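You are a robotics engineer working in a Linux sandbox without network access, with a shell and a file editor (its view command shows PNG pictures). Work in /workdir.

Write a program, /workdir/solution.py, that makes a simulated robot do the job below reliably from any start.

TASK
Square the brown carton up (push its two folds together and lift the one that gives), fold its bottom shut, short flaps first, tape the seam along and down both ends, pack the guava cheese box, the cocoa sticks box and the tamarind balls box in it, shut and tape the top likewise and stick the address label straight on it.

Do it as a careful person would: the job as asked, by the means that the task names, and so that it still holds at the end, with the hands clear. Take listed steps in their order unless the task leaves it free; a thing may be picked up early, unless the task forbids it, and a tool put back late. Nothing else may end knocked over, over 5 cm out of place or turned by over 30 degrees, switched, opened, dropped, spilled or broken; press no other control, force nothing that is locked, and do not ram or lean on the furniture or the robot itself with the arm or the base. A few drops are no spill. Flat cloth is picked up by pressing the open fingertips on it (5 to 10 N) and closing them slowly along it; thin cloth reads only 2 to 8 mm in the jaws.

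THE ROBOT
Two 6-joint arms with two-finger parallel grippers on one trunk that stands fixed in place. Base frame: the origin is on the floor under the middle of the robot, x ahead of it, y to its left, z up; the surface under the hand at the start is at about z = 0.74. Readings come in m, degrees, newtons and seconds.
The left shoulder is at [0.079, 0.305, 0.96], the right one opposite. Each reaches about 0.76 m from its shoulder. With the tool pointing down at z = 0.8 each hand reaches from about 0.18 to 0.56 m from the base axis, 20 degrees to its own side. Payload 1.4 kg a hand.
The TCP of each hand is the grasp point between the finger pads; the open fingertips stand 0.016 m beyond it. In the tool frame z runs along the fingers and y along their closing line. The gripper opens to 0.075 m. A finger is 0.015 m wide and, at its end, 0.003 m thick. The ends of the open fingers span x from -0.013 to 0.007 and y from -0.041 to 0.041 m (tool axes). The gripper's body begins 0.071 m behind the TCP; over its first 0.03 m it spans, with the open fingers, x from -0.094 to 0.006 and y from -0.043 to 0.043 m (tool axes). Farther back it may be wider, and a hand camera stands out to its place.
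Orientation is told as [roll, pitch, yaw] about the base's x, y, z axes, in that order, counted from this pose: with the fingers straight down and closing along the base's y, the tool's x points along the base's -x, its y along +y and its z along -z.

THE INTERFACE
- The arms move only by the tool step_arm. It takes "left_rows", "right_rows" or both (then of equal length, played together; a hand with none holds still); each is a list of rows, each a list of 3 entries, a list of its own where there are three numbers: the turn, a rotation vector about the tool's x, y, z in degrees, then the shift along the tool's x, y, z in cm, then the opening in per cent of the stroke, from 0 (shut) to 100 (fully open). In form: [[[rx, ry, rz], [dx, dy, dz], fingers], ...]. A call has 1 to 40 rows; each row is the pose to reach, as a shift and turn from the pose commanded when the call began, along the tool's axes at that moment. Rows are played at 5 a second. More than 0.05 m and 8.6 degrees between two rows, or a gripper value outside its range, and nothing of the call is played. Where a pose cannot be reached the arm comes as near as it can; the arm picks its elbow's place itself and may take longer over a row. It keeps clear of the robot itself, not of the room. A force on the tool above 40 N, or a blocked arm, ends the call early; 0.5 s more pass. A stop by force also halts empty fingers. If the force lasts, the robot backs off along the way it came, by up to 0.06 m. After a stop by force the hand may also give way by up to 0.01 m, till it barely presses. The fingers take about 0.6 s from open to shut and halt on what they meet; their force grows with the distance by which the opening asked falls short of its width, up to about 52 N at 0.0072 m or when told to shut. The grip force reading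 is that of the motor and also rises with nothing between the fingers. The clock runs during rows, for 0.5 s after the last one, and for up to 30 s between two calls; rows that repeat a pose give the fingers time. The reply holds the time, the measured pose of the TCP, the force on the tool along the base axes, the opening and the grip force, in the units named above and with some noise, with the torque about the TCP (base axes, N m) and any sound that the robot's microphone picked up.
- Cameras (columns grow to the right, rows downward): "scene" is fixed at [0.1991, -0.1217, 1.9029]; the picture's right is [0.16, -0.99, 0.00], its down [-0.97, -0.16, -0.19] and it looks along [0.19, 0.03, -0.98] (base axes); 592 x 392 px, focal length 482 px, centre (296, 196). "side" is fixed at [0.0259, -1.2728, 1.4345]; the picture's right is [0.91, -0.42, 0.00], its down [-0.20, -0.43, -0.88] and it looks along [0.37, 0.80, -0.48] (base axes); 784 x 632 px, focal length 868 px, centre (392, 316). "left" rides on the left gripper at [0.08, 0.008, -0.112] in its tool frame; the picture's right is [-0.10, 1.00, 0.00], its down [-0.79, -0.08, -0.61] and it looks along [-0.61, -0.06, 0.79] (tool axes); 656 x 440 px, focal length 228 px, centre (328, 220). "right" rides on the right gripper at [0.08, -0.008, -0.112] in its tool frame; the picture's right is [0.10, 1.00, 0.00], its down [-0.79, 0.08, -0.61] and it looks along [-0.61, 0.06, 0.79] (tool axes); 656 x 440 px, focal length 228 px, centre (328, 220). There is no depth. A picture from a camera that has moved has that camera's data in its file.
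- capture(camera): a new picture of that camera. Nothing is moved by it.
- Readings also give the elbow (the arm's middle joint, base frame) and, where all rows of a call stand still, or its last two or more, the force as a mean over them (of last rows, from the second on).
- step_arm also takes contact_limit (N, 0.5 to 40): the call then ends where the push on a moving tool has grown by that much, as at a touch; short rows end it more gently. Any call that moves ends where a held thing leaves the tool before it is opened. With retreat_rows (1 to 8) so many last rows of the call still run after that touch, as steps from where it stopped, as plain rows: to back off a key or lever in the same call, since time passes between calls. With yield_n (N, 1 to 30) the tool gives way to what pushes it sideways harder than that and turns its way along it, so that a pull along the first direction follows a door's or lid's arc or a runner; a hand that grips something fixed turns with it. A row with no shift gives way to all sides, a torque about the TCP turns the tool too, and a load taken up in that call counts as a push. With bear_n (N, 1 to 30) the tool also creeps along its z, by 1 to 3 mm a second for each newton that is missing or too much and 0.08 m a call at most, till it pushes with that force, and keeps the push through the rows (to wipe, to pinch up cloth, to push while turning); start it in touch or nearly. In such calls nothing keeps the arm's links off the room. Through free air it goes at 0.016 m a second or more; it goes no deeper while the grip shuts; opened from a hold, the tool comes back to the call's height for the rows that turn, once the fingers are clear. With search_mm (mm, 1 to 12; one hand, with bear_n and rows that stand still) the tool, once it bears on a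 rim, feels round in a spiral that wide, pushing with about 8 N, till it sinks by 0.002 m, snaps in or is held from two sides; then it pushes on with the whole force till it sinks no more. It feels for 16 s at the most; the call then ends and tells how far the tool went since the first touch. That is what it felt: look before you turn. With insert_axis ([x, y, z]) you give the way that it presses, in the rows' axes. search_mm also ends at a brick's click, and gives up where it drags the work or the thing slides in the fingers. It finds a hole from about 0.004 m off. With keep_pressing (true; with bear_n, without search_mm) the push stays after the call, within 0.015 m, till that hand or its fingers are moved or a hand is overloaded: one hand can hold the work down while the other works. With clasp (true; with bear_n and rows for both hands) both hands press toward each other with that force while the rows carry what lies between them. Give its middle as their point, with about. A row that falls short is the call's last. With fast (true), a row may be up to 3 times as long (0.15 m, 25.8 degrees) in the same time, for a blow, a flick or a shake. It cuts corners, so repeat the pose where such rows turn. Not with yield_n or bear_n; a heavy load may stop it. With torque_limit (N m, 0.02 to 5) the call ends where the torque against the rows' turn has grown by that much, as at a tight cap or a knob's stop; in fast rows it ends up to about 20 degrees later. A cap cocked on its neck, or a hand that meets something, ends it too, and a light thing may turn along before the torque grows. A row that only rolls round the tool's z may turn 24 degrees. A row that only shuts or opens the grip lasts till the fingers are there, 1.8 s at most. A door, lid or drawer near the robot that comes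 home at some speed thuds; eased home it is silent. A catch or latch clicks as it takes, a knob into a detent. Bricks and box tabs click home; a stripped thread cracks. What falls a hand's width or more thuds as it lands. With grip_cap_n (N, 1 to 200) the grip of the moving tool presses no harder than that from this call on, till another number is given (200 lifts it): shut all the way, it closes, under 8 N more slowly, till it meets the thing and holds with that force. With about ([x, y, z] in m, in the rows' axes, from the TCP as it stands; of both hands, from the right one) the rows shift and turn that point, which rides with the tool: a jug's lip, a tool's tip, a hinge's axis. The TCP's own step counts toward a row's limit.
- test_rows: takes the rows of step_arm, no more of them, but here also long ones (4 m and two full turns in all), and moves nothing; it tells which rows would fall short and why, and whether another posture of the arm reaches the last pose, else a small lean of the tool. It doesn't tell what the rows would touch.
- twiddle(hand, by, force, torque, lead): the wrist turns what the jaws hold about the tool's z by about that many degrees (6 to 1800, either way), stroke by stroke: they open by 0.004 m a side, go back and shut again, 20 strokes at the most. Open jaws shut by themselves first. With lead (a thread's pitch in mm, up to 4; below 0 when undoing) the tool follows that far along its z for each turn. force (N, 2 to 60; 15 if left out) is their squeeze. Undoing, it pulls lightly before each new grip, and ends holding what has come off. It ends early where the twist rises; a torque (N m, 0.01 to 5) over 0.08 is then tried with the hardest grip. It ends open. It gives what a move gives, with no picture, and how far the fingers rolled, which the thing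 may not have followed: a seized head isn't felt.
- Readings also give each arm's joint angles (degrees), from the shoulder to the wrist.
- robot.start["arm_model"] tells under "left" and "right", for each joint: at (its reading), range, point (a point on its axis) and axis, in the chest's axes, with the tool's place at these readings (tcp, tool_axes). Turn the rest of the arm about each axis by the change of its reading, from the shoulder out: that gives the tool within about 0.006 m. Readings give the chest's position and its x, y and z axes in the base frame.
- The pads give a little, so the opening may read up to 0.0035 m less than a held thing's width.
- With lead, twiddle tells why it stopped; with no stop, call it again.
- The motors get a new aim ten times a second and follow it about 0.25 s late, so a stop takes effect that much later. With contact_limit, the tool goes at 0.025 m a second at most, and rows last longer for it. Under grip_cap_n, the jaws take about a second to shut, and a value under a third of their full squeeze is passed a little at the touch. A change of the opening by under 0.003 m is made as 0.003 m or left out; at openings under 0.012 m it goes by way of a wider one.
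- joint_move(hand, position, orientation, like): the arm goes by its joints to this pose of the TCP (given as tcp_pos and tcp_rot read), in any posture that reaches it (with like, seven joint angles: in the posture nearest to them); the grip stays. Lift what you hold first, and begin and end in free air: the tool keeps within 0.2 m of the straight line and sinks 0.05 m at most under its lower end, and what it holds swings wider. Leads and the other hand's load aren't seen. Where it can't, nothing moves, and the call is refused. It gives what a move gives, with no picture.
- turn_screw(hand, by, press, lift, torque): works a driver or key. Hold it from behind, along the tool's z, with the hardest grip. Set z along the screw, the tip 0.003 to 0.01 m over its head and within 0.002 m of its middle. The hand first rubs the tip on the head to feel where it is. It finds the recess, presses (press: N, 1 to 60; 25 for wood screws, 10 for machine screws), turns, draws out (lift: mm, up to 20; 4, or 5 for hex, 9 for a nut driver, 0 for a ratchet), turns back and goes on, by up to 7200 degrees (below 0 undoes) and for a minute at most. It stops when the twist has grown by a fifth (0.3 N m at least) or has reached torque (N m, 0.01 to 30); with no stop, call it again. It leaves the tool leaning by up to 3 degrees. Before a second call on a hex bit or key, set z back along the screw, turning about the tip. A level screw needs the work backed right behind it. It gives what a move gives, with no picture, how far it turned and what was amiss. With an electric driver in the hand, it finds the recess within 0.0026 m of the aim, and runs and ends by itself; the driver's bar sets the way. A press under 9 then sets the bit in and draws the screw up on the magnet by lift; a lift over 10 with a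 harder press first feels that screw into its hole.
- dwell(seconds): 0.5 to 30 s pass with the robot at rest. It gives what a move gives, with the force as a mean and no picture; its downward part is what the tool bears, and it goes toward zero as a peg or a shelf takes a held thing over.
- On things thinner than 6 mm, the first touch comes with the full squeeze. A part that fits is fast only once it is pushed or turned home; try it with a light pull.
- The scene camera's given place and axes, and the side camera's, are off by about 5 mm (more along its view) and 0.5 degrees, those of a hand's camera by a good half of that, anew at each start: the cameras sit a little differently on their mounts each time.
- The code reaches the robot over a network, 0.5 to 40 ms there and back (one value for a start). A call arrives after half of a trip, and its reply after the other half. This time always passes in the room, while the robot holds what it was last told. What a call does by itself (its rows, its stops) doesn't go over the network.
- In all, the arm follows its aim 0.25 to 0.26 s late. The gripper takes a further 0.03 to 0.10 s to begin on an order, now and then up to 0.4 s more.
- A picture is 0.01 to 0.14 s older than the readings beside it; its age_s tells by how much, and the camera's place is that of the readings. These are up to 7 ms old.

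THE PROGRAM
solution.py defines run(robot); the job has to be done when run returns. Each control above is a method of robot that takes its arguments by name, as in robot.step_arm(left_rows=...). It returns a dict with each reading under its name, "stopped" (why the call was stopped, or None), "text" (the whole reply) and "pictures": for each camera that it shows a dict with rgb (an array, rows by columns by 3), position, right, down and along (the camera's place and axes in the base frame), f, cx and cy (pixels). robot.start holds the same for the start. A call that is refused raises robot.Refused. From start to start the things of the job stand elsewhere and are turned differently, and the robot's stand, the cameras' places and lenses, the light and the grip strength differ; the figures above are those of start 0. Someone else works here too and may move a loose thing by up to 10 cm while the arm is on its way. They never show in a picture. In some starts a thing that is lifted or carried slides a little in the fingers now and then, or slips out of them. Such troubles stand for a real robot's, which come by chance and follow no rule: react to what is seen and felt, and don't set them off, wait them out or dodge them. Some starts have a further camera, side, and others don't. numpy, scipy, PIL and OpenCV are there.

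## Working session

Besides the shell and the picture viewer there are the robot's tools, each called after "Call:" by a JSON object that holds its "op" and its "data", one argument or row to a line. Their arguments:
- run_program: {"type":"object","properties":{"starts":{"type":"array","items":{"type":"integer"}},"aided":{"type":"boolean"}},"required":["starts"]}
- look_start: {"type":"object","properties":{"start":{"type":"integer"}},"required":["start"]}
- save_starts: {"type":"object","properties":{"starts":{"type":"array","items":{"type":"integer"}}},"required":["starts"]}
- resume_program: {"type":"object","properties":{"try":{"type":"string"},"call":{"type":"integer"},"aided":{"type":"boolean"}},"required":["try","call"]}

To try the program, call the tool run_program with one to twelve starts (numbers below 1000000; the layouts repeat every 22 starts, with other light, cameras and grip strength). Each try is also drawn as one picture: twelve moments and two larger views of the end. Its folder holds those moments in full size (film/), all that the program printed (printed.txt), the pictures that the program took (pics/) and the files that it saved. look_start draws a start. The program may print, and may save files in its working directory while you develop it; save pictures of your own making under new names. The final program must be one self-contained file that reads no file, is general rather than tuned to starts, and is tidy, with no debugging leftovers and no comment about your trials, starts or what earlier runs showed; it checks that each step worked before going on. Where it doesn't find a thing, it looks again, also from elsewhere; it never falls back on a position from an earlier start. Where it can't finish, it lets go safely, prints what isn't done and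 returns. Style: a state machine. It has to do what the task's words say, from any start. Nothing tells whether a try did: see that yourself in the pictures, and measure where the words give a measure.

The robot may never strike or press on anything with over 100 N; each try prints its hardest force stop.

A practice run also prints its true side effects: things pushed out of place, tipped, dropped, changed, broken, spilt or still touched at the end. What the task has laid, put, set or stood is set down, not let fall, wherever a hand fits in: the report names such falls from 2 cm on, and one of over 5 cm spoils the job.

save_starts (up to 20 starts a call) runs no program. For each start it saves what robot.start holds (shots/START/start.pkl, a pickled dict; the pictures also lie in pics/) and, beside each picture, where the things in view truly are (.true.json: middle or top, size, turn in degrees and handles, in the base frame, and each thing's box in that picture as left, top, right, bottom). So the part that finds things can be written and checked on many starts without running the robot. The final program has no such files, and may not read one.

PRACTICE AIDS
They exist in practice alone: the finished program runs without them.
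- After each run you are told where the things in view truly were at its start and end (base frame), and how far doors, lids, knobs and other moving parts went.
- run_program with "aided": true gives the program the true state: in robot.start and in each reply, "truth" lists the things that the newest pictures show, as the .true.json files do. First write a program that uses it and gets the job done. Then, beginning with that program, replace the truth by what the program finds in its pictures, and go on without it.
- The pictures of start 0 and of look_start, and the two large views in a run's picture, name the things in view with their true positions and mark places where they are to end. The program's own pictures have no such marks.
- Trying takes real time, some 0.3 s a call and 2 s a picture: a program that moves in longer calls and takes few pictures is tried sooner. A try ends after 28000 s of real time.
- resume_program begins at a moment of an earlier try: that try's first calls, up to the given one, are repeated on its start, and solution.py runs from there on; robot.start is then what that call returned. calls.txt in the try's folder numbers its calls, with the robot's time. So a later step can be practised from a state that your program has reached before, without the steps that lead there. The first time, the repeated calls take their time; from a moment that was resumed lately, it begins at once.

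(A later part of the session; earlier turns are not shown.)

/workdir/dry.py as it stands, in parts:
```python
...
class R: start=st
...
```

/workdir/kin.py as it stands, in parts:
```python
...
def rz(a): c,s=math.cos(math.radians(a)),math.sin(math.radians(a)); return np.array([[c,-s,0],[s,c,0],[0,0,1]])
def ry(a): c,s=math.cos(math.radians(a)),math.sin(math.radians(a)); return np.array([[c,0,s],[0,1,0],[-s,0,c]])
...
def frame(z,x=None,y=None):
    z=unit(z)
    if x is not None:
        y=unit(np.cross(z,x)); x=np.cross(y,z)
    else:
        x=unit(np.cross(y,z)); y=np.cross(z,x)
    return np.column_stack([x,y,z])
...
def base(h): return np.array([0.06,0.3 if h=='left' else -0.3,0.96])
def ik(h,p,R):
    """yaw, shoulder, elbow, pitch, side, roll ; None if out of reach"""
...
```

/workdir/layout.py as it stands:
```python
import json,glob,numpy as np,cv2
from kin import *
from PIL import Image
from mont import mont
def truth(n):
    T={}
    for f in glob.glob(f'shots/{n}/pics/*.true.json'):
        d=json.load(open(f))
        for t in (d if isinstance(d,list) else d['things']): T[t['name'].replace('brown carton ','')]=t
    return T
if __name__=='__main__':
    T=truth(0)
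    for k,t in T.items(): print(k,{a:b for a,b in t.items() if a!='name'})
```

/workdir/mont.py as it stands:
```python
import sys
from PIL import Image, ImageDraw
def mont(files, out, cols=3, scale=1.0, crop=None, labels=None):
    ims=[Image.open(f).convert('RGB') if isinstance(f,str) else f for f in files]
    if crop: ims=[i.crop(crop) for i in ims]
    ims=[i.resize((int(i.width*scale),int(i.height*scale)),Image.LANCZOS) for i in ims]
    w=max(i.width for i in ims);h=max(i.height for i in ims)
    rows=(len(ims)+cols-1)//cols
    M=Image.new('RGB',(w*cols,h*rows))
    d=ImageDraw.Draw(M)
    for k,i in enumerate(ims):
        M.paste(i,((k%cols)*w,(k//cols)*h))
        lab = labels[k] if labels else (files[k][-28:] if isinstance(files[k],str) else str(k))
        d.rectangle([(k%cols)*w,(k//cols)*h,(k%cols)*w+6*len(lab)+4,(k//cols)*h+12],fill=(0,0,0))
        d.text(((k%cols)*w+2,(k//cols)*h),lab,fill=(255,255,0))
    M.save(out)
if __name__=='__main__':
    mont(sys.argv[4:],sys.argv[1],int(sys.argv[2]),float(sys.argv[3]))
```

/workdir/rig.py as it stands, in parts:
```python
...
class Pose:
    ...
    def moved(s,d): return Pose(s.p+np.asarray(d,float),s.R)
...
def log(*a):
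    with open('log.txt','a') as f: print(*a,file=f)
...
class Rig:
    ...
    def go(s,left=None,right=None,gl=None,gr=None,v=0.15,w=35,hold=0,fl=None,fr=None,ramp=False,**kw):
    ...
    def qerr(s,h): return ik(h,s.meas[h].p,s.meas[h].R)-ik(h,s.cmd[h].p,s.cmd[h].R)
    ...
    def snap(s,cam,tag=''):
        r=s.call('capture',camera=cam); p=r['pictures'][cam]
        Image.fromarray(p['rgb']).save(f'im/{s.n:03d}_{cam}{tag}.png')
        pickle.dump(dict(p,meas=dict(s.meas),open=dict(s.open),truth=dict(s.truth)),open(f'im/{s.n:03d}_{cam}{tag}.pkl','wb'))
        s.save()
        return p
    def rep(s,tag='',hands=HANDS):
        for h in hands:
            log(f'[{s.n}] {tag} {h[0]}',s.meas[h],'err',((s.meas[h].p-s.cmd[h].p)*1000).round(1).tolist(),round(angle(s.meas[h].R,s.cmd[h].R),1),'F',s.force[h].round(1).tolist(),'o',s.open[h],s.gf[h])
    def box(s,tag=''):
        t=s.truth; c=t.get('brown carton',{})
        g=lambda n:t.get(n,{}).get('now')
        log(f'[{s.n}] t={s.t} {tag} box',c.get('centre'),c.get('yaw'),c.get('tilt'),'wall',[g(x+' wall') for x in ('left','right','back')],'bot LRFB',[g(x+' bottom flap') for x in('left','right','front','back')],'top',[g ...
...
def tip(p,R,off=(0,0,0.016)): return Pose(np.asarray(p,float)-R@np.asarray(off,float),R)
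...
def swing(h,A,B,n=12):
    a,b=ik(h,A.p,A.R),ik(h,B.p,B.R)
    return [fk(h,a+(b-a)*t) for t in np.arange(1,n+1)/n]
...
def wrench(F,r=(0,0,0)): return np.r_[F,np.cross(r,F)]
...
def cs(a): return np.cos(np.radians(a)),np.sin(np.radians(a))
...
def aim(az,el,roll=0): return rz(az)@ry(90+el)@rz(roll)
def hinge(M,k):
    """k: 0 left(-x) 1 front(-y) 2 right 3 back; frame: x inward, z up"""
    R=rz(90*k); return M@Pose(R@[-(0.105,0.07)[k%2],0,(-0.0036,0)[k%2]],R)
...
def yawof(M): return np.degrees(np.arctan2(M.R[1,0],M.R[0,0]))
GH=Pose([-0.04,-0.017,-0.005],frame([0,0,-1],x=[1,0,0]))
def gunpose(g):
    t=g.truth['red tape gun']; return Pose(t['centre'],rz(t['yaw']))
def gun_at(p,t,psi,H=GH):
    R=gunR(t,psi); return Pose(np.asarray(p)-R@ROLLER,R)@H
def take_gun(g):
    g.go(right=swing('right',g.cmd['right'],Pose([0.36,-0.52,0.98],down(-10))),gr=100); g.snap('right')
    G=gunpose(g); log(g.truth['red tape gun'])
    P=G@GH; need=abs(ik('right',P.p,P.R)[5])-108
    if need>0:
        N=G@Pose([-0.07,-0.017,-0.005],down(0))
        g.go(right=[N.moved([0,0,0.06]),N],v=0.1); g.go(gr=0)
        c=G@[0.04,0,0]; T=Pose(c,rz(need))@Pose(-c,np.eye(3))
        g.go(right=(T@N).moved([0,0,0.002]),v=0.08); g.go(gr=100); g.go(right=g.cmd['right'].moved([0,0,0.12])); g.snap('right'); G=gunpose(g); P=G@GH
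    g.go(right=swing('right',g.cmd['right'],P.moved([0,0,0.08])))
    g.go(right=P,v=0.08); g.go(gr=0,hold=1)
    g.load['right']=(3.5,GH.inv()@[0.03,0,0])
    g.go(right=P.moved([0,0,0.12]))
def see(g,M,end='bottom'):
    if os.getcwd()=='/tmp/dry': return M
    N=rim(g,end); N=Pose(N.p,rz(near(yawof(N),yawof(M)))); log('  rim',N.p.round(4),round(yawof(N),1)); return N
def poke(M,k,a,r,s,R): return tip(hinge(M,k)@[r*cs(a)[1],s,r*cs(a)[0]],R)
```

Call:
{"op": "resume_program", "data": {
  "try": "042_start2",
  "call": 102,
  "aided": true
}}

```text
start 2: the program ran to its end; ended at 207 s after 5 calls; force stops 0; side effects: parcel front bottom is still touched; parcel back bottom is still touched; picture: runs/045_start2/film.png
truly, at the start (base frame, m): brown carton middle [0.399, -0.11, 0.742], turned -3.0 degrees; guava cheese box middle [0.344, 0.06, 0.756], turned 5.0 degrees; brown carton inside top [0.397, -0.154, 0.813], turned -3.0 degrees; cocoa sticks box middle [0.426, 0.144, 0.758], turned -18.0 degrees; tamarind balls box middle [0.479, 0.315, 0.759], turned 31.0 degrees; address label middle [0.589, 0.226, 0.815], turned -120.0 degrees; brown carton left bottom flap middle [0.359, -0.19, 0.748], turned to 0.0 degrees (shut 90.0, open 0.0); brown carton left wall middle [0.364, -0.107, 0.748], turned to 2.0 degrees (shut 90.0, open 0.0); brown carton front bottom flap middle [0.394, -0.196, 0.742], turned to 0.0 degrees (shut 90.0, open 0.0); brown carton left top flap middle [0.369, -0.025, 0.748], turned to 0.0 degrees (shut 90.0, open 0.0); brown carton front top flap middle [0.405, -0.023, 0.742], turned to 0.0 degrees (shut 90.0, open 0.0); brown carton back bottom flap middle [0.534, -0.204, 0.751], turned to 0.0 degrees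 (shut 90.0, open 0.0); brown carton back wall middle [0.539, -0.118, 0.751], turned to 178.0 degrees (shut 90.0, open 0.0); brown carton back top flap middle [0.544, -0.032, 0.751], turned to 0.0 degrees (shut 90.0, open 0.0); brown carton right top flap middle [0.579, -0.038, 0.744], turned to -0.0 degrees (shut 90.0, open 0.0); label feeder middle [0.622, 0.207, 0.777], turned -120.0 degrees
truly, at the end (base frame, m): brown carton middle [0.312, -0.165, 0.861], turned -71.0 degrees; guava cheese box middle [0.344, 0.06, 0.756], turned 5.0 degrees; brown carton inside top [0.379, -0.141, 0.906], turned -71.0 degrees; cocoa sticks box middle [0.426, 0.144, 0.758], turned -18.0 degrees; tamarind balls box middle [0.479, 0.315, 0.759], turned 31.0 degrees; address label middle [0.589, 0.226, 0.815], turned -120.0 degrees; brown carton front bottom flap middle [0.319, -0.162, 0.947], turned to 12.2 degrees (shut 90.0, open 0.0); brown carton back bottom flap middle [0.432, -0.117, 0.945], turned to 23.8 degrees (shut 90.0, open 0.0); brown carton right bottom flap middle [0.401, -0.206, 0.911], turned to 86.2 degrees (shut 90.0, open 0.0); brown carton back wall middle [0.445, -0.112, 0.861], turned to 87.9 degrees (shut 90.0, open 0.0); brown carton left bottom flap middle [0.356, -0.071, 0.909], turned to 89.4 degrees (shut 90.0, open 0.0); brown carton right wall middle [0.414, -0.239, 0.861], turned to 92.1 degrees (shut 90.0, open 0.0); brown carton left wall middle [0.343, -0.037, 0.861], turned to 92.1 degrees (shut 90.0, open 0.0); brown carton front top flap middle [0.311, -0.165, 0.775], turned to -0.7 degrees (shut 90.0, open 0.0); brown carton back top flap middle [0.443, -0.113, 0.775], turned to 4.3 degrees (shut 90.0, open 0.0); brown carton left top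 flap middle [0.343, -0.037, 0.779], turned to -0.9 degrees (shut 90.0, open 0.0)
truly, parts that move: brown carton left bottom flap turns from 90 (shut) to 0 (open) degrees: 0 at the start, 0 to 163.9 on the way, 89.4 at the end; brown carton left wall turns from 90 (shut) to 0 (open) degrees: 2 at the start, 2 to 92.1 on the way, 92.1 at the end; brown carton front bottom flap turns from 90 (shut) to 0 (open) degrees: 0 at the start, -1.4 to 12.2 on the way, 12.2 at the end; brown carton left top flap turns from 90 (shut) to 0 (open) degrees: 0 at the start, -0.9 to 0 on the way, -0.9 at the end; brown carton front top flap turns from 90 (shut) to 0 (open) degrees: 0 at the start, -0.7 to 0.3 on the way, -0.7 at the end; brown carton back bottom flap turns from 90 (shut) to 0 (open) degrees: 0 at the start, 0 to 23.8 on the way, 23.8 at the end; brown carton back wall turns from 90 (shut) to 0 (open) degrees: 178 at the start, 87.9 to 178 on the way, 87.9 at the end; brown carton back top flap turns from 90 (shut) to 0 (open) degrees: 0 at the start, 0 to 4.3 on the way, 4.3 at the end
```

```bash
cd /workdir; ./L 3 0.6
```

```text
runs/045_start2
[105] t=204.6  box [0.301, -0.161, 0.861] -69.0 90 wall [87.3, 87.3, 92.7] bot LRFB [89.5, 86.2, -1.4, 1.4] top [None, -0.3, 0.3, 0.6]
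[107] t=207.2 35 box [0.312, -0.165, 0.861] -71.0 90 wall [92.1, 92.1, 87.9] bot LRFB [89.4, 86.2, 12.2, 23.8] top [-0.9, None, -0.7, 4.3]
    [-0.4 -0.5 -0.2 -1.1 -3.2 -1.2] [ 0.4 -0.8  1.7 -6.3 -0.8 -1. ] {'left': array([-7.1, -1.8,  5.2]), 'right': array([ 0.3, -0.6, -2.1])}
    ~~~~~~~^^^^^^^
  File "/workdir/exp.py", line 14, in run
    assert g.truth['front bottom flap']['now']>24
           ^^^^^^^^^^^^^^^^^^^^^^^^^^^^^^^^^^^^^^
AssertionError
```

View /workdir/tmp/a.png

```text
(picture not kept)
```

```bash
cd /workdir; ls runs | tail -2; cat > exp.py <<'E'
from rig import *
def run(robot):
    g=Rig(robot,('045_start2',107))
    M=Pose([0.376,-0.138,0.912],rz(-70))
    L=lambda a:poke(M,1,a,0.052,0,aim(-42,38,60)); R=lambda a:poke(M,3,a,0.052,0,aim(80,np.interp(a,[-25,40],[52,66]),30))
    def arc(a,b,v=0.03): w=np.linspace(a,b,7); g.go(left=[L(a) for a in w],right=[R(a) for a in w],v=v)
    a0=35
    for top,back in((55,None),(90,None),(118,10)):
        arc(a0,top); g.snap('side'); g.box(top); log('   ',g.qerr('left').round(1),g.qerr('right').round(1),g.force); a0=top
        assert g.truth['front bottom flap']['now']>20
        if back: arc(top,back,0.06); g.box('back'); a0=back
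    g.go(left=g.cmd['left'].moved([0,0.2,0.05]),right=g.cmd['right'].moved([0,-0.15,0.04])); g.snap('scene'); g.box()
E
python3 -O dry.py 2; cat runs/045_start2/calls.txt | tail -4
```

```text
044_start2
045_start2
dry ok
104 204.6 s step_arm
105 204.6 s capture
106 207.2 s step_arm
107 207.2 s capture
```

Call:
{"op": "resume_program", "data": {
  "try": "045_start2",
  "call": 107,
  "aided": true
}}

```text
start 2: the program ran to its end; ended at 209 s after 2 calls; force stops 0; side effects: parcel back bottom is still touched; parcel front bottom is still touched; picture: runs/046_start2/film.png
truly, at the start (base frame, m): brown carton middle [0.399, -0.11, 0.742], turned -3.0 degrees; guava cheese box middle [0.344, 0.06, 0.756], turned 5.0 degrees; brown carton inside top [0.397, -0.154, 0.813], turned -3.0 degrees; cocoa sticks box middle [0.426, 0.144, 0.758], turned -18.0 degrees; tamarind balls box middle [0.479, 0.315, 0.759], turned 31.0 degrees; address label middle [0.589, 0.226, 0.815], turned -120.0 degrees; brown carton left bottom flap middle [0.359, -0.19, 0.748], turned to 0.0 degrees (shut 90.0, open 0.0); brown carton left wall middle [0.364, -0.107, 0.748], turned to 2.0 degrees (shut 90.0, open 0.0); brown carton front bottom flap middle [0.394, -0.196, 0.742], turned to 0.0 degrees (shut 90.0, open 0.0); brown carton left top flap middle [0.369, -0.025, 0.748], turned to 0.0 degrees (shut 90.0, open 0.0); brown carton front top flap middle [0.405, -0.023, 0.742], turned to 0.0 degrees (shut 90.0, open 0.0); brown carton back bottom flap middle [0.534, -0.204, 0.751], turned to 0.0 degrees (shut 90.0, open 0.0); brown carton back wall middle [0.539, -0.118, 0.751], turned to 178.0 degrees (shut 90.0, open 0.0); brown carton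 back top flap middle [0.544, -0.032, 0.751], turned to 0.0 degrees (shut 90.0, open 0.0); brown carton right top flap middle [0.579, -0.038, 0.744], turned to -0.0 degrees (shut 90.0, open 0.0); label feeder middle [0.622, 0.207, 0.777], turned -120.0 degrees
truly, at the end (base frame, m): brown carton middle [0.322, -0.162, 0.861], turned -70.0 degrees; guava cheese box middle [0.344, 0.06, 0.756], turned 5.0 degrees; brown carton inside top [0.39, -0.138, 0.906], turned -70.0 degrees; cocoa sticks box middle [0.426, 0.144, 0.758], turned -18.0 degrees; tamarind balls box middle [0.479, 0.315, 0.759], turned 31.0 degrees; address label middle [0.589, 0.226, 0.815], turned -120.0 degrees; brown carton front bottom flap middle [0.33, -0.159, 0.947], turned to 13.6 degrees (shut 90.0, open 0.0); brown carton back bottom flap middle [0.435, -0.116, 0.94], turned to 37.2 degrees (shut 90.0, open 0.0); brown carton right bottom flap middle [0.411, -0.203, 0.91], turned to 86.3 degrees (shut 90.0, open 0.0); brown carton left bottom flap middle [0.366, -0.068, 0.908], turned to 89.4 degrees (shut 90.0, open 0.0); brown carton back wall middle [0.455, -0.109, 0.861], turned to 87.9 degrees (shut 90.0, open 0.0); brown carton right wall middle [0.425, -0.236, 0.861], turned to 92.1 degrees (shut 90.0, open 0.0); brown carton left wall middle [0.353, -0.035, 0.861], turned to 92.1 degrees (shut 90.0, open 0.0); brown carton front top flap middle [0.321, -0.163, 0.775], turned to -1.5 degrees (shut 90.0, open 0.0); brown carton back top flap middle [0.45, -0.111, 0.775], turned to 8.8 degrees (shut 90.0, open 0.0); brown carton right top flap middle [0.424, -0.237, 0.779], turned to -0.3 degrees (shut 90.0, open 0.0)
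truly, parts that move: brown carton left bottom flap turns from 90 (shut) to 0 (open) degrees: 0 at the start, 0 to 89.5 on the way, 89.4 at the end; brown carton left wall turns from 90 (shut) to 0 (open) degrees: 2 at the start, 2 to 92.1 on the way, 92.1 at the end; brown carton front bottom flap turns from 90 (shut) to 0 (open) degrees: 0 at the start, -1.4 to 13.6 on the way, 13.6 at the end; brown carton left top flap turns from 90 (shut) to 0 (open) degrees: 0 at the start, -0.9 to 0 on the way, -0.9 at the end; brown carton front top flap turns from 90 (shut) to 0 (open) degrees: 0 at the start, -1.5 to 0.3 on the way, -1.5 at the end; brown carton back bottom flap turns from 90 (shut) to 0 (open) degrees: 0 at the start, 0 to 37.2 on the way, 37.2 at the end; brown carton back wall turns from 90 (shut) to 0 (open) degrees: 178 at the start, 87.9 to 178 on the way, 87.9 at the end; brown carton back top flap turns from 90 (shut) to 0 (open) degrees: 0 at the start, 0 to 8.8 on the way, 8.8 at the end
```

```bash
cd /workdir; ./L 4 0.5
```

```text
runs/046_start2
[109] t=208.7 55 box [0.322, -0.162, 0.861] -70.0 90 wall [92.1, 92.1, 87.9] bot LRFB [89.4, 86.3, 13.6, 37.2] top [-0.9, None, -1.5, 8.8]
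    [-0.6 -0.8 -0.6 -1.3 -3.6 -1.4] [ 0.5 -0.9  1.  -8.4 -0.6 -0.8] {'left': array([-8.5, -1.5,  7.4]), 'right': array([7.9, 2.8, 7.3])}
    ~~~~~~~^^^^^^^
  File "/workdir/exp.py", line 10, in run
    assert g.truth['front bottom flap']['now']>20
           ^^^^^^^^^^^^^^^^^^^^^^^^^^^^^^^^^^^^^^
AssertionError
```

View /workdir/tmp/a.png

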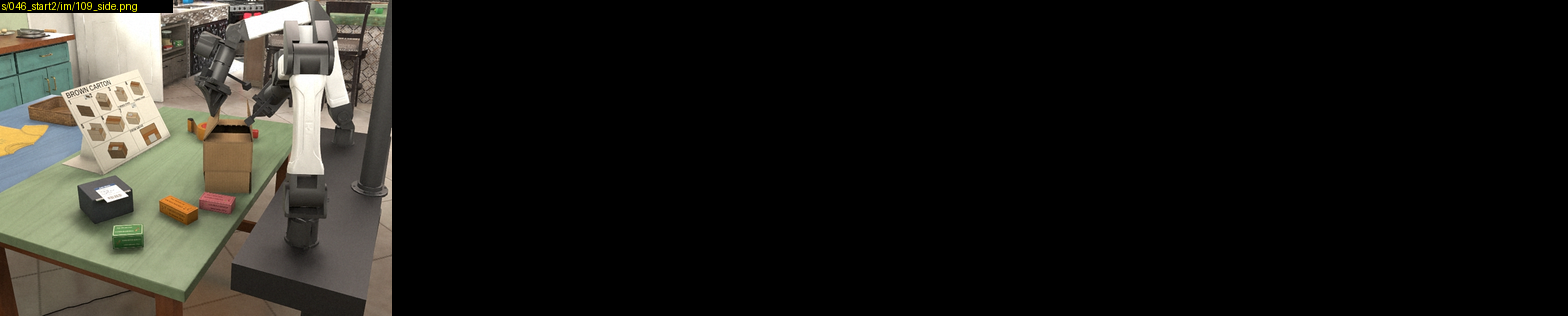

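```bash
cd /workdir; cat > exp.py <<'E'
from rig import *
def run(robot):
    g=Rig(robot,('046_start2',109))
    M=Pose([0.380,-0.137,0.912],rz(-70))
    L=lambda a:poke(M,1,a,0.052,0,aim(-42,38,60)); R=lambda a:poke(M,3,a,0.052,0,aim(80,np.interp(a,[-25,40],[52,66]),30))
    N=lambda k,a,f:wrench(hinge(M,k).R@ry(a)@[f,0,0])
    a0=55
    for top in(60,75,90,105,120,90,60,30):
        f=4 if top>a0 else 0
        g.go(left=L(top),right=R(top),v=0.03,fl=N(1,top,f),fr=N(3,top,f)); g.snap('side'); g.box(top); log('   ',g.qerr('left').round(1),g.qerr('right').round(1),g.force); a0=top
    g.go(left=g.cmd['left'].moved([0,0.2,0.05]),right=g.cmd['right'].moved([0,-0.15,0.04])); g.snap('scene'); g.box()
E
python3 -O dry.py 2
```

```text
dry ok
```

Call:
{"op": "resume_program", "data": {
  "try": "046_start2",
  "call": 109,
  "aided": true
}}

```text
start 2: the program ran to its end; ended at 223 s after 18 calls; force stops 0; side effects: none; picture: runs/047_start2/film.png
truly, at the start (base frame, m): brown carton middle [0.399, -0.11, 0.742], turned -3.0 degrees; guava cheese box middle [0.344, 0.06, 0.756], turned 5.0 degrees; brown carton inside top [0.397, -0.154, 0.813], turned -3.0 degrees; cocoa sticks box middle [0.426, 0.144, 0.758], turned -18.0 degrees; tamarind balls box middle [0.479, 0.315, 0.759], turned 31.0 degrees; address label middle [0.589, 0.226, 0.815], turned -120.0 degrees; brown carton left bottom flap middle [0.359, -0.19, 0.748], turned to 0.0 degrees (shut 90.0, open 0.0); brown carton left wall middle [0.364, -0.107, 0.748], turned to 2.0 degrees (shut 90.0, open 0.0); brown carton front bottom flap middle [0.394, -0.196, 0.742], turned to 0.0 degrees (shut 90.0, open 0.0); brown carton left top flap middle [0.369, -0.025,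 0.748], turned to 0.0 degrees (shut 90.0, open 0.0); brown carton front top flap middle [0.405, -0.023, 0.742], turned to 0.0 degrees (shut 90.0, open 0.0); brown carton back bottom flap middle [0.534, -0.204, 0.751], turned to 0.0 degrees (shut 90.0, open 0.0); brown carton back wall middle [0.539, -0.118, 0.751], turned to 178.0 degrees (shut 90.0, open 0.0); brown carton back top flap middle [0.544, -0.032, 0.751], turned to 0.0 degrees (shut 90.0, open 0.0); brown carton right top flap middle [0.579, -0.038, 0.744], turned to -0.0 degrees (shut 90.0, open 0.0); label feeder middle [0.622, 0.207, 0.777], turned -120.0 degrees
truly, at the end (base frame, m): brown carton middle [0.355, -0.137, 0.861], turned -77.0 degrees; guava cheese box middle [0.344, 0.06, 0.756], turned 5.0 degrees; brown carton inside top [0.425, -0.121, 0.906], turned -77.0 degrees; cocoa sticks box middle [0.426, 0.144, 0.758], turned -18.0 degrees; tamarind balls box middle [0.479, 0.315, 0.759], turned 31.0 degrees; address label middle [0.589, 0.226, 0.815], turned -120.0 degrees; brown carton right bottom flap middle [0.441, -0.19, 0.911], turned to 86.1 degrees (shut 90.0, open 0.0); brown carton right wall middle [0.449, -0.225, 0.861], turned to 90.2 degrees (shut 90.0, open 0.0); brown carton front bottom flap middle [0.36, -0.136, 0.948], turned to 6.9 degrees (shut 90.0, open 0.0); brown carton left bottom flap middle [0.41, -0.052, 0.909], turned to 89.2 degrees (shut 90.0, open 0.0); brown carton left wall middle [0.401, -0.017, 0.861], turned to 90.2 degrees (shut 90.0, open 0.0); brown carton back bottom flap middle [0.478, -0.108, 0.943], turned to 29.2 degrees (shut 90.0, open 0.0); brown carton right top flap middle [0.449, -0.225, 0.779], turned to -0.3 degrees (shut 90.0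, open 0.0); brown carton back wall middle [0.495, -0.104, 0.861], turned to 89.8 degrees (shut 90.0, open 0.0); brown carton left top flap middle [0.401, -0.016, 0.779], turned to -0.9 degrees (shut 90.0, open 0.0); brown carton front top flap middle [0.356, -0.137, 0.775], turned to 1.0 degrees (shut 90.0, open 0.0)
truly, parts that move: brown carton left bottom flap turns from 90 (shut) to 0 (open) degrees: 0 at the start, 0 to 89.4 on the way, 89.2 at the end; brown carton left wall turns from 90 (shut) to 0 (open) degrees: 2 at the start, 2 to 92.1 on the way, 90.2 at the end; brown carton front bottom flap turns from 90 (shut) to 0 (open) degrees: 0 at the start, -1 to 26.3 on the way, 6.9 at the end; brown carton left top flap turns from 90 (shut) to 0 (open) degrees: 0 at the start, -0.9 to 0 on the way, -0.9 at the end; brown carton front top flap turns from 90 (shut) to 0 (open) degrees: 0 at the start, -1.5 to 4.4 on the way, 1 at the end; brown carton back bottom flap turns from 90 (shut) to 0 (open) degrees: 0 at the start, 0 to 37.2 on the way, 29.2 at the end; brown carton back wall turns from 90 (shut) to 0 (open) degrees: 178 at the start, 87.9 to 178 on the way, 89.8 at the end; brown carton back top flap turns from 90 (shut) to 0 (open) degrees: 0 at the start, 0 to 10.6 on the way, 5.3 at the end
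```

```bash
cd /workdir; ./L 5 0.4
```

```text
runs/047_start2
[111] t=210.2 60 box [0.354, -0.137, 0.861] -75.0 90 wall [90.3, 90.3, 89.7] bot LRFB [89.3, 86.4, 1.4, 36.1] top [-0.9, -0.3, -1.5, None]
    [ 0.7  1.   0.3  2.6 -0.4 -1. ] [ 0.4  0.4  2.4  1.3 -1.  -0.3] {'left': array([ 0.3, -2.9,  2.1]), 'right': array([-5.1, -1.6, -1.8])}
[113] t=211.6 75 box [0.356, -0.137, 0.861] -75.0 90 wall [90.4, 90.4, 89.6] bot LRFB [89.3, 86.2, -0.8, 36.0] top [-0.9, -0.3, -1.1, None]
    [ 0.5  0.8  1.   3.2 -0.5 -0.8] [ 0.6  0.5  2.4  0.2 -1.5  0.1] {'left': array([-2.3, -0.2,  2.6]), 'right': array([7.7, 1.3, 0.9])}
[115] t=212.9 90 box [0.355, -0.138, 0.861] -75.0 90 wall [90.4, 90.4, 89.6] bot LRFB [89.3, 86.2, -1.0, 36.0] top [-0.9, -0.3, -0.4, None]
    [ 0.2  0.9  1.2  3.5 -1.1 -0.9] [ 0.2 -0.4  1.9  0.6 -0.5  0.3] {'left': array([ 0.3, -3.7,  1.4]), 'right': array([ 3.1, -0.8, 18.5])}
[117] t=214.3 105 box [0.35, -0.139, 0.861] -75.0 90 wall [90.4, 90.4, 89.6] bot LRFB [89.3, 86.2, 14.4, 36.0] top [-0.9, None, 4.4, 4.4]
    [-0.3  0.8  1.2  3.6 -1.6 -0.9] [ 0.1 -0.4  0.4 -0.9 -0.2  0.5] {'left': array([-2.1,  4.1,  1.8]), 'right': array([ 0.9, -5.6, 26.1])}
[119] t=215.7 120 box [0.355, -0.138, 0.861] -75.0 90 wall [90.4, 90.4, 89.6] bot LRFB [89.3, 86.2, 26.3, 29.6] top [-0.9, None, 0.9, 10.6]
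    [-0.6  0.7  0.9  3.5 -2.4 -0.9] [-0.2 -1.  -0.2 -4.6 -0.   0.2] {'left': array([-0.9,  1.1,  2.8]), 'right': array([-0.7, -6.2, 29.4])}
[121] t=217.5 90 box [0.355, -0.137, 0.861] -76.0 90 wall [90.3, 90.3, 89.7] bot LRFB [89.3, 86.2, 7.3, 29.2] top [None, -0.3, 1.0, 5.3]
    [-0.  -0.3  0.2  0.8 -0.9 -0.7] [ 0.4 -0.3  1.2 -1.8 -0.5 -0. ] {'left': array([ 1.2, -4.6, -2.4]), 'right': array([-4.7, -2.5, -1.9])}
[123] t=219.2 60 box [0.355, -0.137, 0.861] -77.0 90 wall [90.2, 90.2, 89.8] bot LRFB [89.2, 86.1, 6.9, 29.2] top [None, -0.3, 1.0, 5.3]
    [ 0.2  0.  -0.3  0.2 -0.6 -0.1] [ 0.7 -0.9  2.1 -1.8 -0.7  0.1] {'left': array([ 1.4, -2.4, -3.1]), 'right': array([-5.8, -2.8, -2.5])}
[125] t=221.0 30 box [0.355, -0.137, 0.861] -77.0 90 wall [90.2, 90.2, 89.8] bot LRFB [89.2, 86.1, 6.9, 29.2] top [None, -0.3, 1.0, 5.3]
    [ 0.2 -0.1  0.1 -0.2 -0.6  0.2] [ 0.7 -1.3  2.3 -1.5 -1.3  0.4] {'left': array([ 1. ,  3. , -2.4]), 'right': array([3.2, 1.3, 0.7])}
[127] t=223.2  box [0.355, -0.137, 0.861] -77.0 90 wall [90.2, 90.2, 89.8] bot LRFB [89.2, 86.1, 6.9, 29.2] top [-0.9, -0.3, 1.0, None]
```

View /workdir/tmp/a.png

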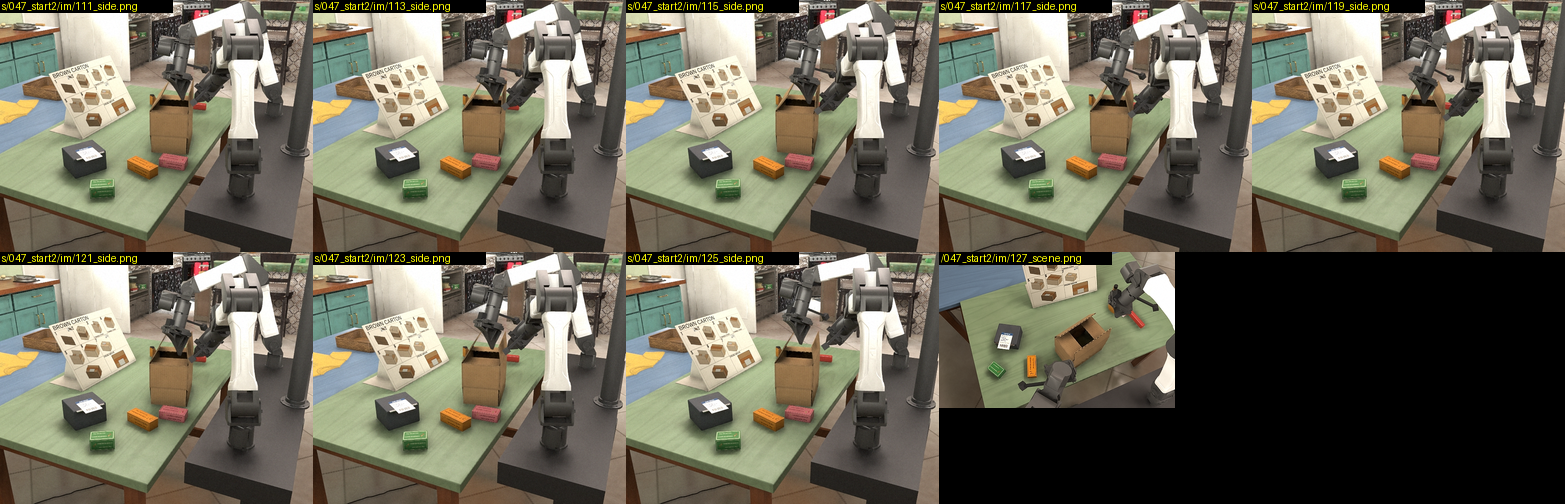

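```bash
cd /workdir; cat >> rig.py <<'E'
def endpinch(M,k,a,depth=0.022,r=0.048,e=12):
    side=1 if k==1 else -1; c,s=cs(e)
    return hinge(M,k)@Pose([0,0,0],ry(a))@tip([0,side*(0.103-depth),r],frame([0,-side*c,-s],x=[0,0,-1]))
E
cat > exp.py <<'E'
from rig import *
def run(robot):
    g=Rig(robot,('047_start2',127))
    M=Pose([0.425,-0.121,0.912],rz(-77))
    for k,a0 in((1,7),(3,29)):
        P=endpinch(M,k,a0,-0.025)
        g.go(left=(swing('left',g.cmd['left'],P) if k==1 else [P])+[endpinch(M,k,a0)],gl=40,v=0.1); g.snap('left')
        g.go(gl=0); g.box('pinch')
        g.go(left=[endpinch(M,k,a) for a in np.linspace(a0,84,8)],w=25); g.snap('side'); g.box('turned'); log('  ',g.qerr('left').round(1))
        g.go(left=[endpinch(M,k,a) for a in (70,55,42)]); g.go(gl=30); g.go(left=endpinch(M,k,42,-0.025)); g.snap('scene'); g.box(); M=see(g,M)
    R=aim(yawof(M),35); at=lambda x,z:tip(M@[x,0,z],R)
    g.go(left=[at(-0.13,0.075),at(-0.065,0.075)],gl=100); g.snap('left')
    g.go(left=at(-0.065,0.02),v=0.03); g.snap('side'); g.box('half')
    g.go(left=at(-0.065,0.0),v=0.03,fl=wrench([0,0,-10])); g.snap('side'); g.box('down'); g.rep('',['left'])
    g.go(gl=50); g.snap('left'); g.box('narrow'); g.rep('',['left'])
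E
python3 -O dry.py 2
```

```text
call 140 {'left margin': (0.265, 11, array([-37.,  37., 142., -88., -28.,  85.]))}
dry ok
```

```bash
cd /workdir; ls runs | tail -1; sed -i 's/np.linspace(a0,84,8)/np.linspace(a0,82,8)/' exp.py; python3 -O dry.py 2
```

```text
047_start2
call 140 {'left margin': (1.988, 10, array([-37.,  35., 142., -86., -28.,  83.]))}
dry ok
```

Call:
{"op": "resume_program", "data": {
  "try": "047_start2",
  "call": 127,
  "aided": true
}}

```text
start 2: the program ran to its end; ended at 254 s after 26 calls; force stops 0; side effects: parcel back bottom is still touched; parcel front bottom is still touched; picture: runs/048_start2/film.png
truly, at the start (base frame, m): brown carton middle [0.399, -0.11, 0.742], turned -3.0 degrees; guava cheese box middle [0.344, 0.06, 0.756], turned 5.0 degrees; brown carton inside top [0.397, -0.154, 0.813], turned -3.0 degrees; cocoa sticks box middle [0.426, 0.144, 0.758], turned -18.0 degrees; tamarind balls box middle [0.479, 0.315, 0.759], turned 31.0 degrees; address label middle [0.589, 0.226, 0.815], turned -120.0 degrees; brown carton left bottom flap middle [0.359, -0.19, 0.748], turned to 0.0 degrees (shut 90.0, open 0.0); brown carton left wall middle [0.364, -0.107, 0.748], turned to 2.0 degrees (shut 90.0, open 0.0); brown carton front bottom flap middle [0.394, -0.196, 0.742], turned to 0.0 degrees (shut 90.0, open 0.0); brown carton left top flap middle [0.369, -0.025, 0.748], turned to 0.0 degrees (shut 90.0, open 0.0); brown carton front top flap middle [0.405, -0.023, 0.742], turned to 0.0 degrees (shut 90.0, open 0.0); brown carton back bottom flap middle [0.534, -0.204, 0.751], turned to 0.0 degrees (shut 90.0, open 0.0); brown carton back wall middle [0.539, -0.118, 0.751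], turned to 178.0 degrees (shut 90.0, open 0.0); brown carton back top flap middle [0.544, -0.032, 0.751], turned to 0.0 degrees (shut 90.0, open 0.0); brown carton right top flap middle [0.579, -0.038, 0.744], turned to -0.0 degrees (shut 90.0, open 0.0); label feeder middle [0.622, 0.207, 0.777], turned -120.0 degrees
truly, at the end (base frame, m): brown carton middle [0.345, -0.146, 0.861], turned -74.0 degrees; guava cheese box middle [0.344, 0.06, 0.756], turned 5.0 degrees; brown carton inside top [0.414, -0.126, 0.906], turned -74.0 degrees; cocoa sticks box middle [0.426, 0.144, 0.758], turned -18.0 degrees; tamarind balls box middle [0.479, 0.315, 0.759], turned 31.0 degrees; address label middle [0.589, 0.226, 0.815], turned -120.0 degrees; brown carton left bottom flap middle [0.393, -0.059, 0.908], turned to 90.0 degrees (shut 90.0, open 0.0); brown carton left wall middle [0.384, -0.025, 0.861], turned to 88.9 degrees (shut 90.0, open 0.0); brown carton front bottom flap middle [0.379, -0.136, 0.912], turned to 89.8 degrees (shut 90.0, open 0.0); brown carton back bottom flap middle [0.449, -0.118, 0.912], turned to 90.3 degrees (shut 90.0, open 0.0); brown carton back wall middle [0.483, -0.108, 0.861], turned to 91.1 degrees (shut 90.0, open 0.0); brown carton right bottom flap middle [0.434, -0.195, 0.908], turned to 90.0 degrees (shut 90.0, open 0.0); brown carton left top flap middle [0.384, -0.024, 0.779], turned to -0.9 degrees (shut 90.0, open 0.0); brown carton right wall middle [0.444, -0.23, 0.861], turned to 88.9 degrees (shut 90.0, open 0.0); brown carton front top flap middle [0.345, -0.146, 0.775], turned to 0.0 degrees (shut 90.0, open 0.0); brown carton back top flap middle [0.48, -0.109, 0.775], turned to 5.6 degrees (shut 90.0, open 0.0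)
truly, parts that move: brown carton left bottom flap turns from 90 (shut) to 0 (open) degrees: 0 at the start, 0 to 90 on the way, 90 at the end; brown carton left wall turns from 90 (shut) to 0 (open) degrees: 2 at the start, 2 to 92.1 on the way, 88.9 at the end; brown carton front bottom flap turns from 90 (shut) to 0 (open) degrees: 0 at the start, -1 to 89.8 on the way, 89.8 at the end; brown carton left top flap turns from 90 (shut) to 0 (open) degrees: 0 at the start, -0.9 to 0 on the way, -0.9 at the end; brown carton front top flap turns from 90 (shut) to 0 (open) degrees: 0 at the start, -1.5 to 4.4 on the way, 0 at the end; brown carton back bottom flap turns from 90 (shut) to 0 (open) degrees: 0 at the start, 0 to 90.3 on the way, 90.3 at the end; brown carton back wall turns from 90 (shut) to 0 (open) degrees: 178 at the start, 87.9 to 178 on the way, 91.1 at the end; brown carton back top flap turns from 90 (shut) to 0 (open) degrees: 0 at the start, 0 to 10.6 on the way, 5.6 at the end
```

```bash
cd /workdir; ./L 5 0.4
```

```text
runs/048_start2
[130] t=227.3 pinch box [0.346, -0.14, 0.862] -76.0 90 wall [89.3, 89.3, 90.7] bot LRFB [89.2, 86.1, 10.6, 29.2] top [-0.9, -0.3, 1.0, None]
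[132] t=231.2 turned box [0.349, -0.141, 0.871] -76.0 94 wall [90.2, 90.2, 89.8] bot LRFB [89.2, 89.0, 79.7, 29.2] top [-0.9, None, 1.0, 3.6]
   [ 0.   0.1 -0.3 -1.1  0.6  0.8]
[136] t=235.0  box [0.342, -0.141, 0.861] -76.0 90 wall [89.3, 89.3, 90.7] bot LRFB [89.1, 86.2, 39.4, 29.2] top [-0.9, None, 1.1, 3.8]
  rim [ 0.412  -0.1245  0.912 ] -76.1
[139] t=239.3 pinch box [0.337, -0.146, 0.861] -74.0 90 wall [88.4, 88.4, 91.6] bot LRFB [89.1, 86.2, 39.3, 25.9] top [-0.9, None, 1.2, 2.6]
[141] t=242.0 turned box [0.344, -0.144, 0.865] -75.0 90 wall [88.7, 88.7, 91.3] bot LRFB [89.1, 89.1, 39.3, 77.6] top [-0.9, None, 0.3, 5.3]
   [ 0.  -0.3 -0.2 -0.2 -0.3 -0.5]
[145] t=245.8  box [0.344, -0.146, 0.861] -74.0 90 wall [88.8, 88.8, 91.2] bot LRFB [89.1, 86.8, 39.3, 38.7] top [-0.9, -0.3, None, 5.1]
  rim [ 0.4135 -0.127   0.912 ] -73.7
[149] t=251.1 half box [0.344, -0.146, 0.861] -74.0 90 wall [88.9, 88.9, 91.1] bot LRFB [89.1, 87.6, 46.8, 51.2] top [-0.9, None, 0.4, 5.1]
[151] t=253.3 down box [0.345, -0.146, 0.861] -74.0 90 wall [88.9, 88.9, 91.1] bot LRFB [90.0, 90.0, 88.0, 90.3] top [-0.9, None, 0.0, 5.6]
[151]  l [0.3973, -0.0582, 0.9133] [2.4, -57.8, -76.5] err [5.7, -6.2, -7.9] 3.2 F [1.6, -1.1, 20.1] o 0.0749 0.4
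[153] t=254.4 narrow box [0.345, -0.146, 0.861] -74.0 90 wall [88.9, 88.9, 91.1] bot LRFB [90.0, 90.0, 89.8, 90.3] top [-0.9, None, 0.0, 5.6]
[153]  l [0.3971, -0.0584, 0.9122] [2.4, -57.8, -76.6] err [5.5, -6.4, -9.0] 3.2 F [0.5, -0.5, 19.1] o 0.0378 0.0
```

View /workdir/tmp/a.png

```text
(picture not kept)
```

```bash
cd /workdir; ls runs | tail -1; cat > exp.py <<'E'
from rig import *
def run(robot):
    g=Rig(robot,('048_start2',153))
    M=Pose([0.414,-0.127,0.912],rz(-74)); t=-M.R[:,0]
    take_gun(g)
    G=lambda x,z,psi:gun_at(M@[x,0,z],t,psi)
    P=G(0.17,0.0,85)
    g.go(right=swing('right',g.cmd['right'],P)+[G(0.14,-0.05,100)]); g.snap('scene'); g.snap('right'); g.box('before'); log(g.truth['red tape gun'])
    def step(x,z,psi,F,tag):
        g.go(right=G(x,z,psi),v=0.04,fr=wrench(M.R@F,M@[x,0,z]-G(x,z,psi).p)); g.snap('right'); g.box(tag); g.rep('',['right'])
    step(0.115,-0.05,100,[-3,0,0],'wall')
    step(0.115,-0.0,100,[-3,0,0],'up')
    step(0.10,0.012,85,[0,0,-3],'corner')
    step(0.07,0.012,60,[0,0,-6],'top')
    step(0.02,0.012,60,[0,0,-6],'top'); g.snap('scene')
E
python3 -O dry.py 2
```

```text
048_start2
call 158 {'right margin': (-99.0, 4, None)}
call 159 {'right margin': (-99.0, 0, None)}
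call 160 {'right margin': (-99.0, 0, None)}Traceback (most recent call last):
  File "/workdir/dry.py", line 34, in <module>
    import exp; exp.run(R); print('dry ok')
                ~~~~~~~^^^
  File "/workdir/exp.py", line 5, in run
    take_gun(g)
    ~~~~~~~~^^^
  File "/workdir/rig.py", line 212, in take_gun
    g.go(right=swing('right',g.cmd['right'],P.moved([0,0,0.08])))
               ~~~~~^^^^^^^^^^^^^^^^^^^^^^^^^^^^^^^^^^^^^^^^^^^^
  File "/workdir/rig.py", line 167, in swing
    return [fk(h,a+(b-a)*t) for t in np.arange(1,n+1)/n]
                    ~^~
TypeError: unsupported operand type(s) for -: 'float' and 'NoneType'
```

```bash
cd /workdir; python3 - <<'E'
from rig import *
d=pickle.load(open('runs/048_start2/st/153.pkl','rb')); t=d['truth']['red tape gun']; print(t)
G=Pose(t['centre'],rz(t['yaw'])); P=G@GH; print(P, ik('right',P.p,P.R))
for dz in (0,.02,.04,.08): print(ik('right',P.p+[0,0,dz],P.R))
import layout
for n in range(22):
    t=layout.truth(n).get('red tape gun'); 
    if t: G=Pose(t['centre'],rz(t['yaw'])); P=G@GH; print(n,t['centre'],t['yaw'],round(np.linalg.norm((P.p-base('right'))[:2]),3))
E
```

```text
{'name': 'red tape gun', 'centre': [0.551, -0.468, 0.769], 'size': [0.307, 0.125, 0.058], 'yaw': 8.0, 'tilt': 0, 'foot_top_z': [0.74, 0.798], 'handles': [[0.461, -0.499, 0.769]], 'old': True}
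[0.5138, -0.4904, 0.764] [0.0, 0.0, -172.0] [-25.59281766  52.87251729  78.02818557  49.09929713   0.
 146.40718234]
[-25.59281766  52.87251729  78.02818557  49.09929713   0.
 146.40718234]
[-25.59281766  50.78309497  76.98613397  52.23077106   0.
 146.40718234]
[-25.59281766  48.92167475  75.5445034   55.53382184   0.
 146.40718234]
[-25.59281766  45.95752426  71.38557791  62.65689782   0.
 146.40718234]
11 [0.406, -0.531, 0.769] 8.0 0.399
14 [0.425, -0.589, 0.769] 24.0 0.464
```

```bash
cd /workdir; sed -i "s/g.snap('right'); G=gunpose(g); P=G@GH/g.snap('right'); G=T@G if os.getcwd()=='\/tmp\/dry' else gunpose(g); P=G@GH/" rig.py; python3 -O dry.py 2
```

```text
call 158 {'right margin': (-99.0, 4, None)}
call 159 {'right margin': (-99.0, 0, None)}
call 160 {'right margin': (-99.0, 0, None)}Traceback (most recent call last):
  File "/workdir/dry.py", line 34, in <module>
    import exp; exp.run(R); print('dry ok')
                ~~~~~~~^^^
  File "/workdir/exp.py", line 5, in run
    take_gun(g)
    ~~~~~~~~^^^
  File "/workdir/rig.py", line 212, in take_gun
    g.go(right=swing('right',g.cmd['right'],P.moved([0,0,0.08])))
               ~~~~~^^^^^^^^^^^^^^^^^^^^^^^^^^^^^^^^^^^^^^^^^^^^
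  File "/workdir/rig.py", line 167, in swing
    return [fk(h,a+(b-a)*t) for t in np.arange(1,n+1)/n]
                    ~^~
TypeError: unsupported operand type(s) for -: 'NoneType' and 'NoneType'
```

```bash
cd /workdir; sed -i "s/c=G@\[0.04,0,0\]; T=Pose(c,rz(need))@Pose(-c,np.eye(3))/c=G@[-0.04,0,0]; T=Pose(c+[-0.04,-0.01,0],rz(need))@Pose(-c,np.eye(3))/" rig.py; python3 -O dry.py 2
```

```text
dry ok
```

Call:
{"op": "resume_program", "data": {
  "try": "048_start2",
  "call": 153,
  "aided": true
}}

```text
start 2: the program ran to its end; ended at 294 s after 26 calls; force stops 0; side effects: parcel back bottom is still touched; parcel front bottom is still touched; parcel gun is still touched; picture: runs/049_start2/film.png
truly, at the start (base frame, m): brown carton middle [0.399, -0.11, 0.742], turned -3.0 degrees; guava cheese box middle [0.344, 0.06, 0.756], turned 5.0 degrees; brown carton inside top [0.397, -0.154, 0.813], turned -3.0 degrees; cocoa sticks box middle [0.426, 0.144, 0.758], turned -18.0 degrees; tamarind balls box middle [0.479, 0.315, 0.759], turned 31.0 degrees; address label middle [0.589, 0.226, 0.815], turned -120.0 degrees; brown carton left bottom flap middle [0.359, -0.19, 0.748], turned to 0.0 degrees (shut 90.0, open 0.0); brown carton left wall middle [0.364, -0.107, 0.748], turned to 2.0 degrees (shut 90.0, open 0.0); brown carton front bottom flap middle [0.394, -0.196, 0.742], turned to 0.0 degrees (shut 90.0, open 0.0); brown carton left top flap middle [0.369, -0.025, 0.748], turned to 0.0 degrees (shut 90.0, open 0.0); brown carton front top flap middle [0.405, -0.023, 0.742], turned to 0.0 degrees (shut 90.0, open 0.0); brown carton back bottom flap middle [0.534, -0.204, 0.751], turned to 0.0 degrees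 (shut 90.0, open 0.0); brown carton back wall middle [0.539, -0.118, 0.751], turned to 178.0 degrees (shut 90.0, open 0.0); brown carton back top flap middle [0.544, -0.032, 0.751], turned to 0.0 degrees (shut 90.0, open 0.0); brown carton right top flap middle [0.579, -0.038, 0.744], turned to -0.0 degrees (shut 90.0, open 0.0); label feeder middle [0.622, 0.207, 0.777], turned -120.0 degrees
truly, at the end (base frame, m): brown carton middle [0.331, -0.108, 0.861], turned -80.0 degrees; guava cheese box middle [0.344, 0.06, 0.756], turned 5.0 degrees; brown carton inside top [0.402, -0.095, 0.906], turned -80.0 degrees; cocoa sticks box middle [0.426, 0.144, 0.758], turned -18.0 degrees; tamarind balls box middle [0.479, 0.315, 0.759], turned 31.0 degrees; address label middle [0.589, 0.226, 0.815], turned -120.0 degrees; brown carton left bottom flap middle [0.39, -0.027, 0.908], turned to 90.1 degrees (shut 90.0, open 0.0); brown carton front bottom flap middle [0.367, -0.102, 0.912], turned to 90.3 degrees (shut 90.0, open 0.0); brown carton back bottom flap middle [0.439, -0.092, 0.911], turned to 90.4 degrees (shut 90.0, open 0.0); red tape gun middle [0.4, -0.153, 1.04], turned -86.0 degrees; brown carton left wall middle [0.385, 0.008, 0.861], turned to 88.7 degrees (shut 90.0, open 0.0); brown carton back wall middle [0.474, -0.086, 0.861], turned to 91.3 degrees (shut 90.0, open 0.0); brown carton right bottom flap middle [0.415, -0.167, 0.908], turned to 90.0 degrees (shut 90.0, open 0.0); brown carton right wall middle [0.42, -0.202, 0.861], turned to 88.7 degrees (shut 90.0, open 0.0); brown carton left top flap middle [0.384, 0.009, 0.779], turned to -0.9 degrees (shut 90.0, open 0.0); brown carton back top flap middle [0.468, -0.087, 0.775], turned to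 9.0 degrees (shut 90.0, open 0.0)
truly, parts that move: brown carton left bottom flap turns from 90 (shut) to 0 (open) degrees: 0 at the start, 0 to 90.1 on the way, 90.1 at the end; brown carton left wall turns from 90 (shut) to 0 (open) degrees: 2 at the start, 2 to 90.2 on the way, 88.7 at the end; brown carton front bottom flap turns from 90 (shut) to 0 (open) degrees: 0 at the start, 0 to 90.3 on the way, 90.3 at the end; brown carton left top flap turns from 90 (shut) to 0 (open) degrees: 0 at the start, -0.9 to 0 on the way, -0.9 at the end; brown carton front top flap turns from 90 (shut) to 0 (open) degrees: 0 at the start, 0 to 1.1 on the way, 0 at the end; brown carton back bottom flap turns from 90 (shut) to 0 (open) degrees: 0 at the start, 0 to 90.4 on the way, 90.4 at the end; brown carton back wall turns from 90 (shut) to 0 (open) degrees: 178 at the start, 89.8 to 178 on the way, 91.3 at the end; brown carton back top flap turns from 90 (shut) to 0 (open) degrees: 0 at the start, 0 to 9 on the way, 9 at the end
```

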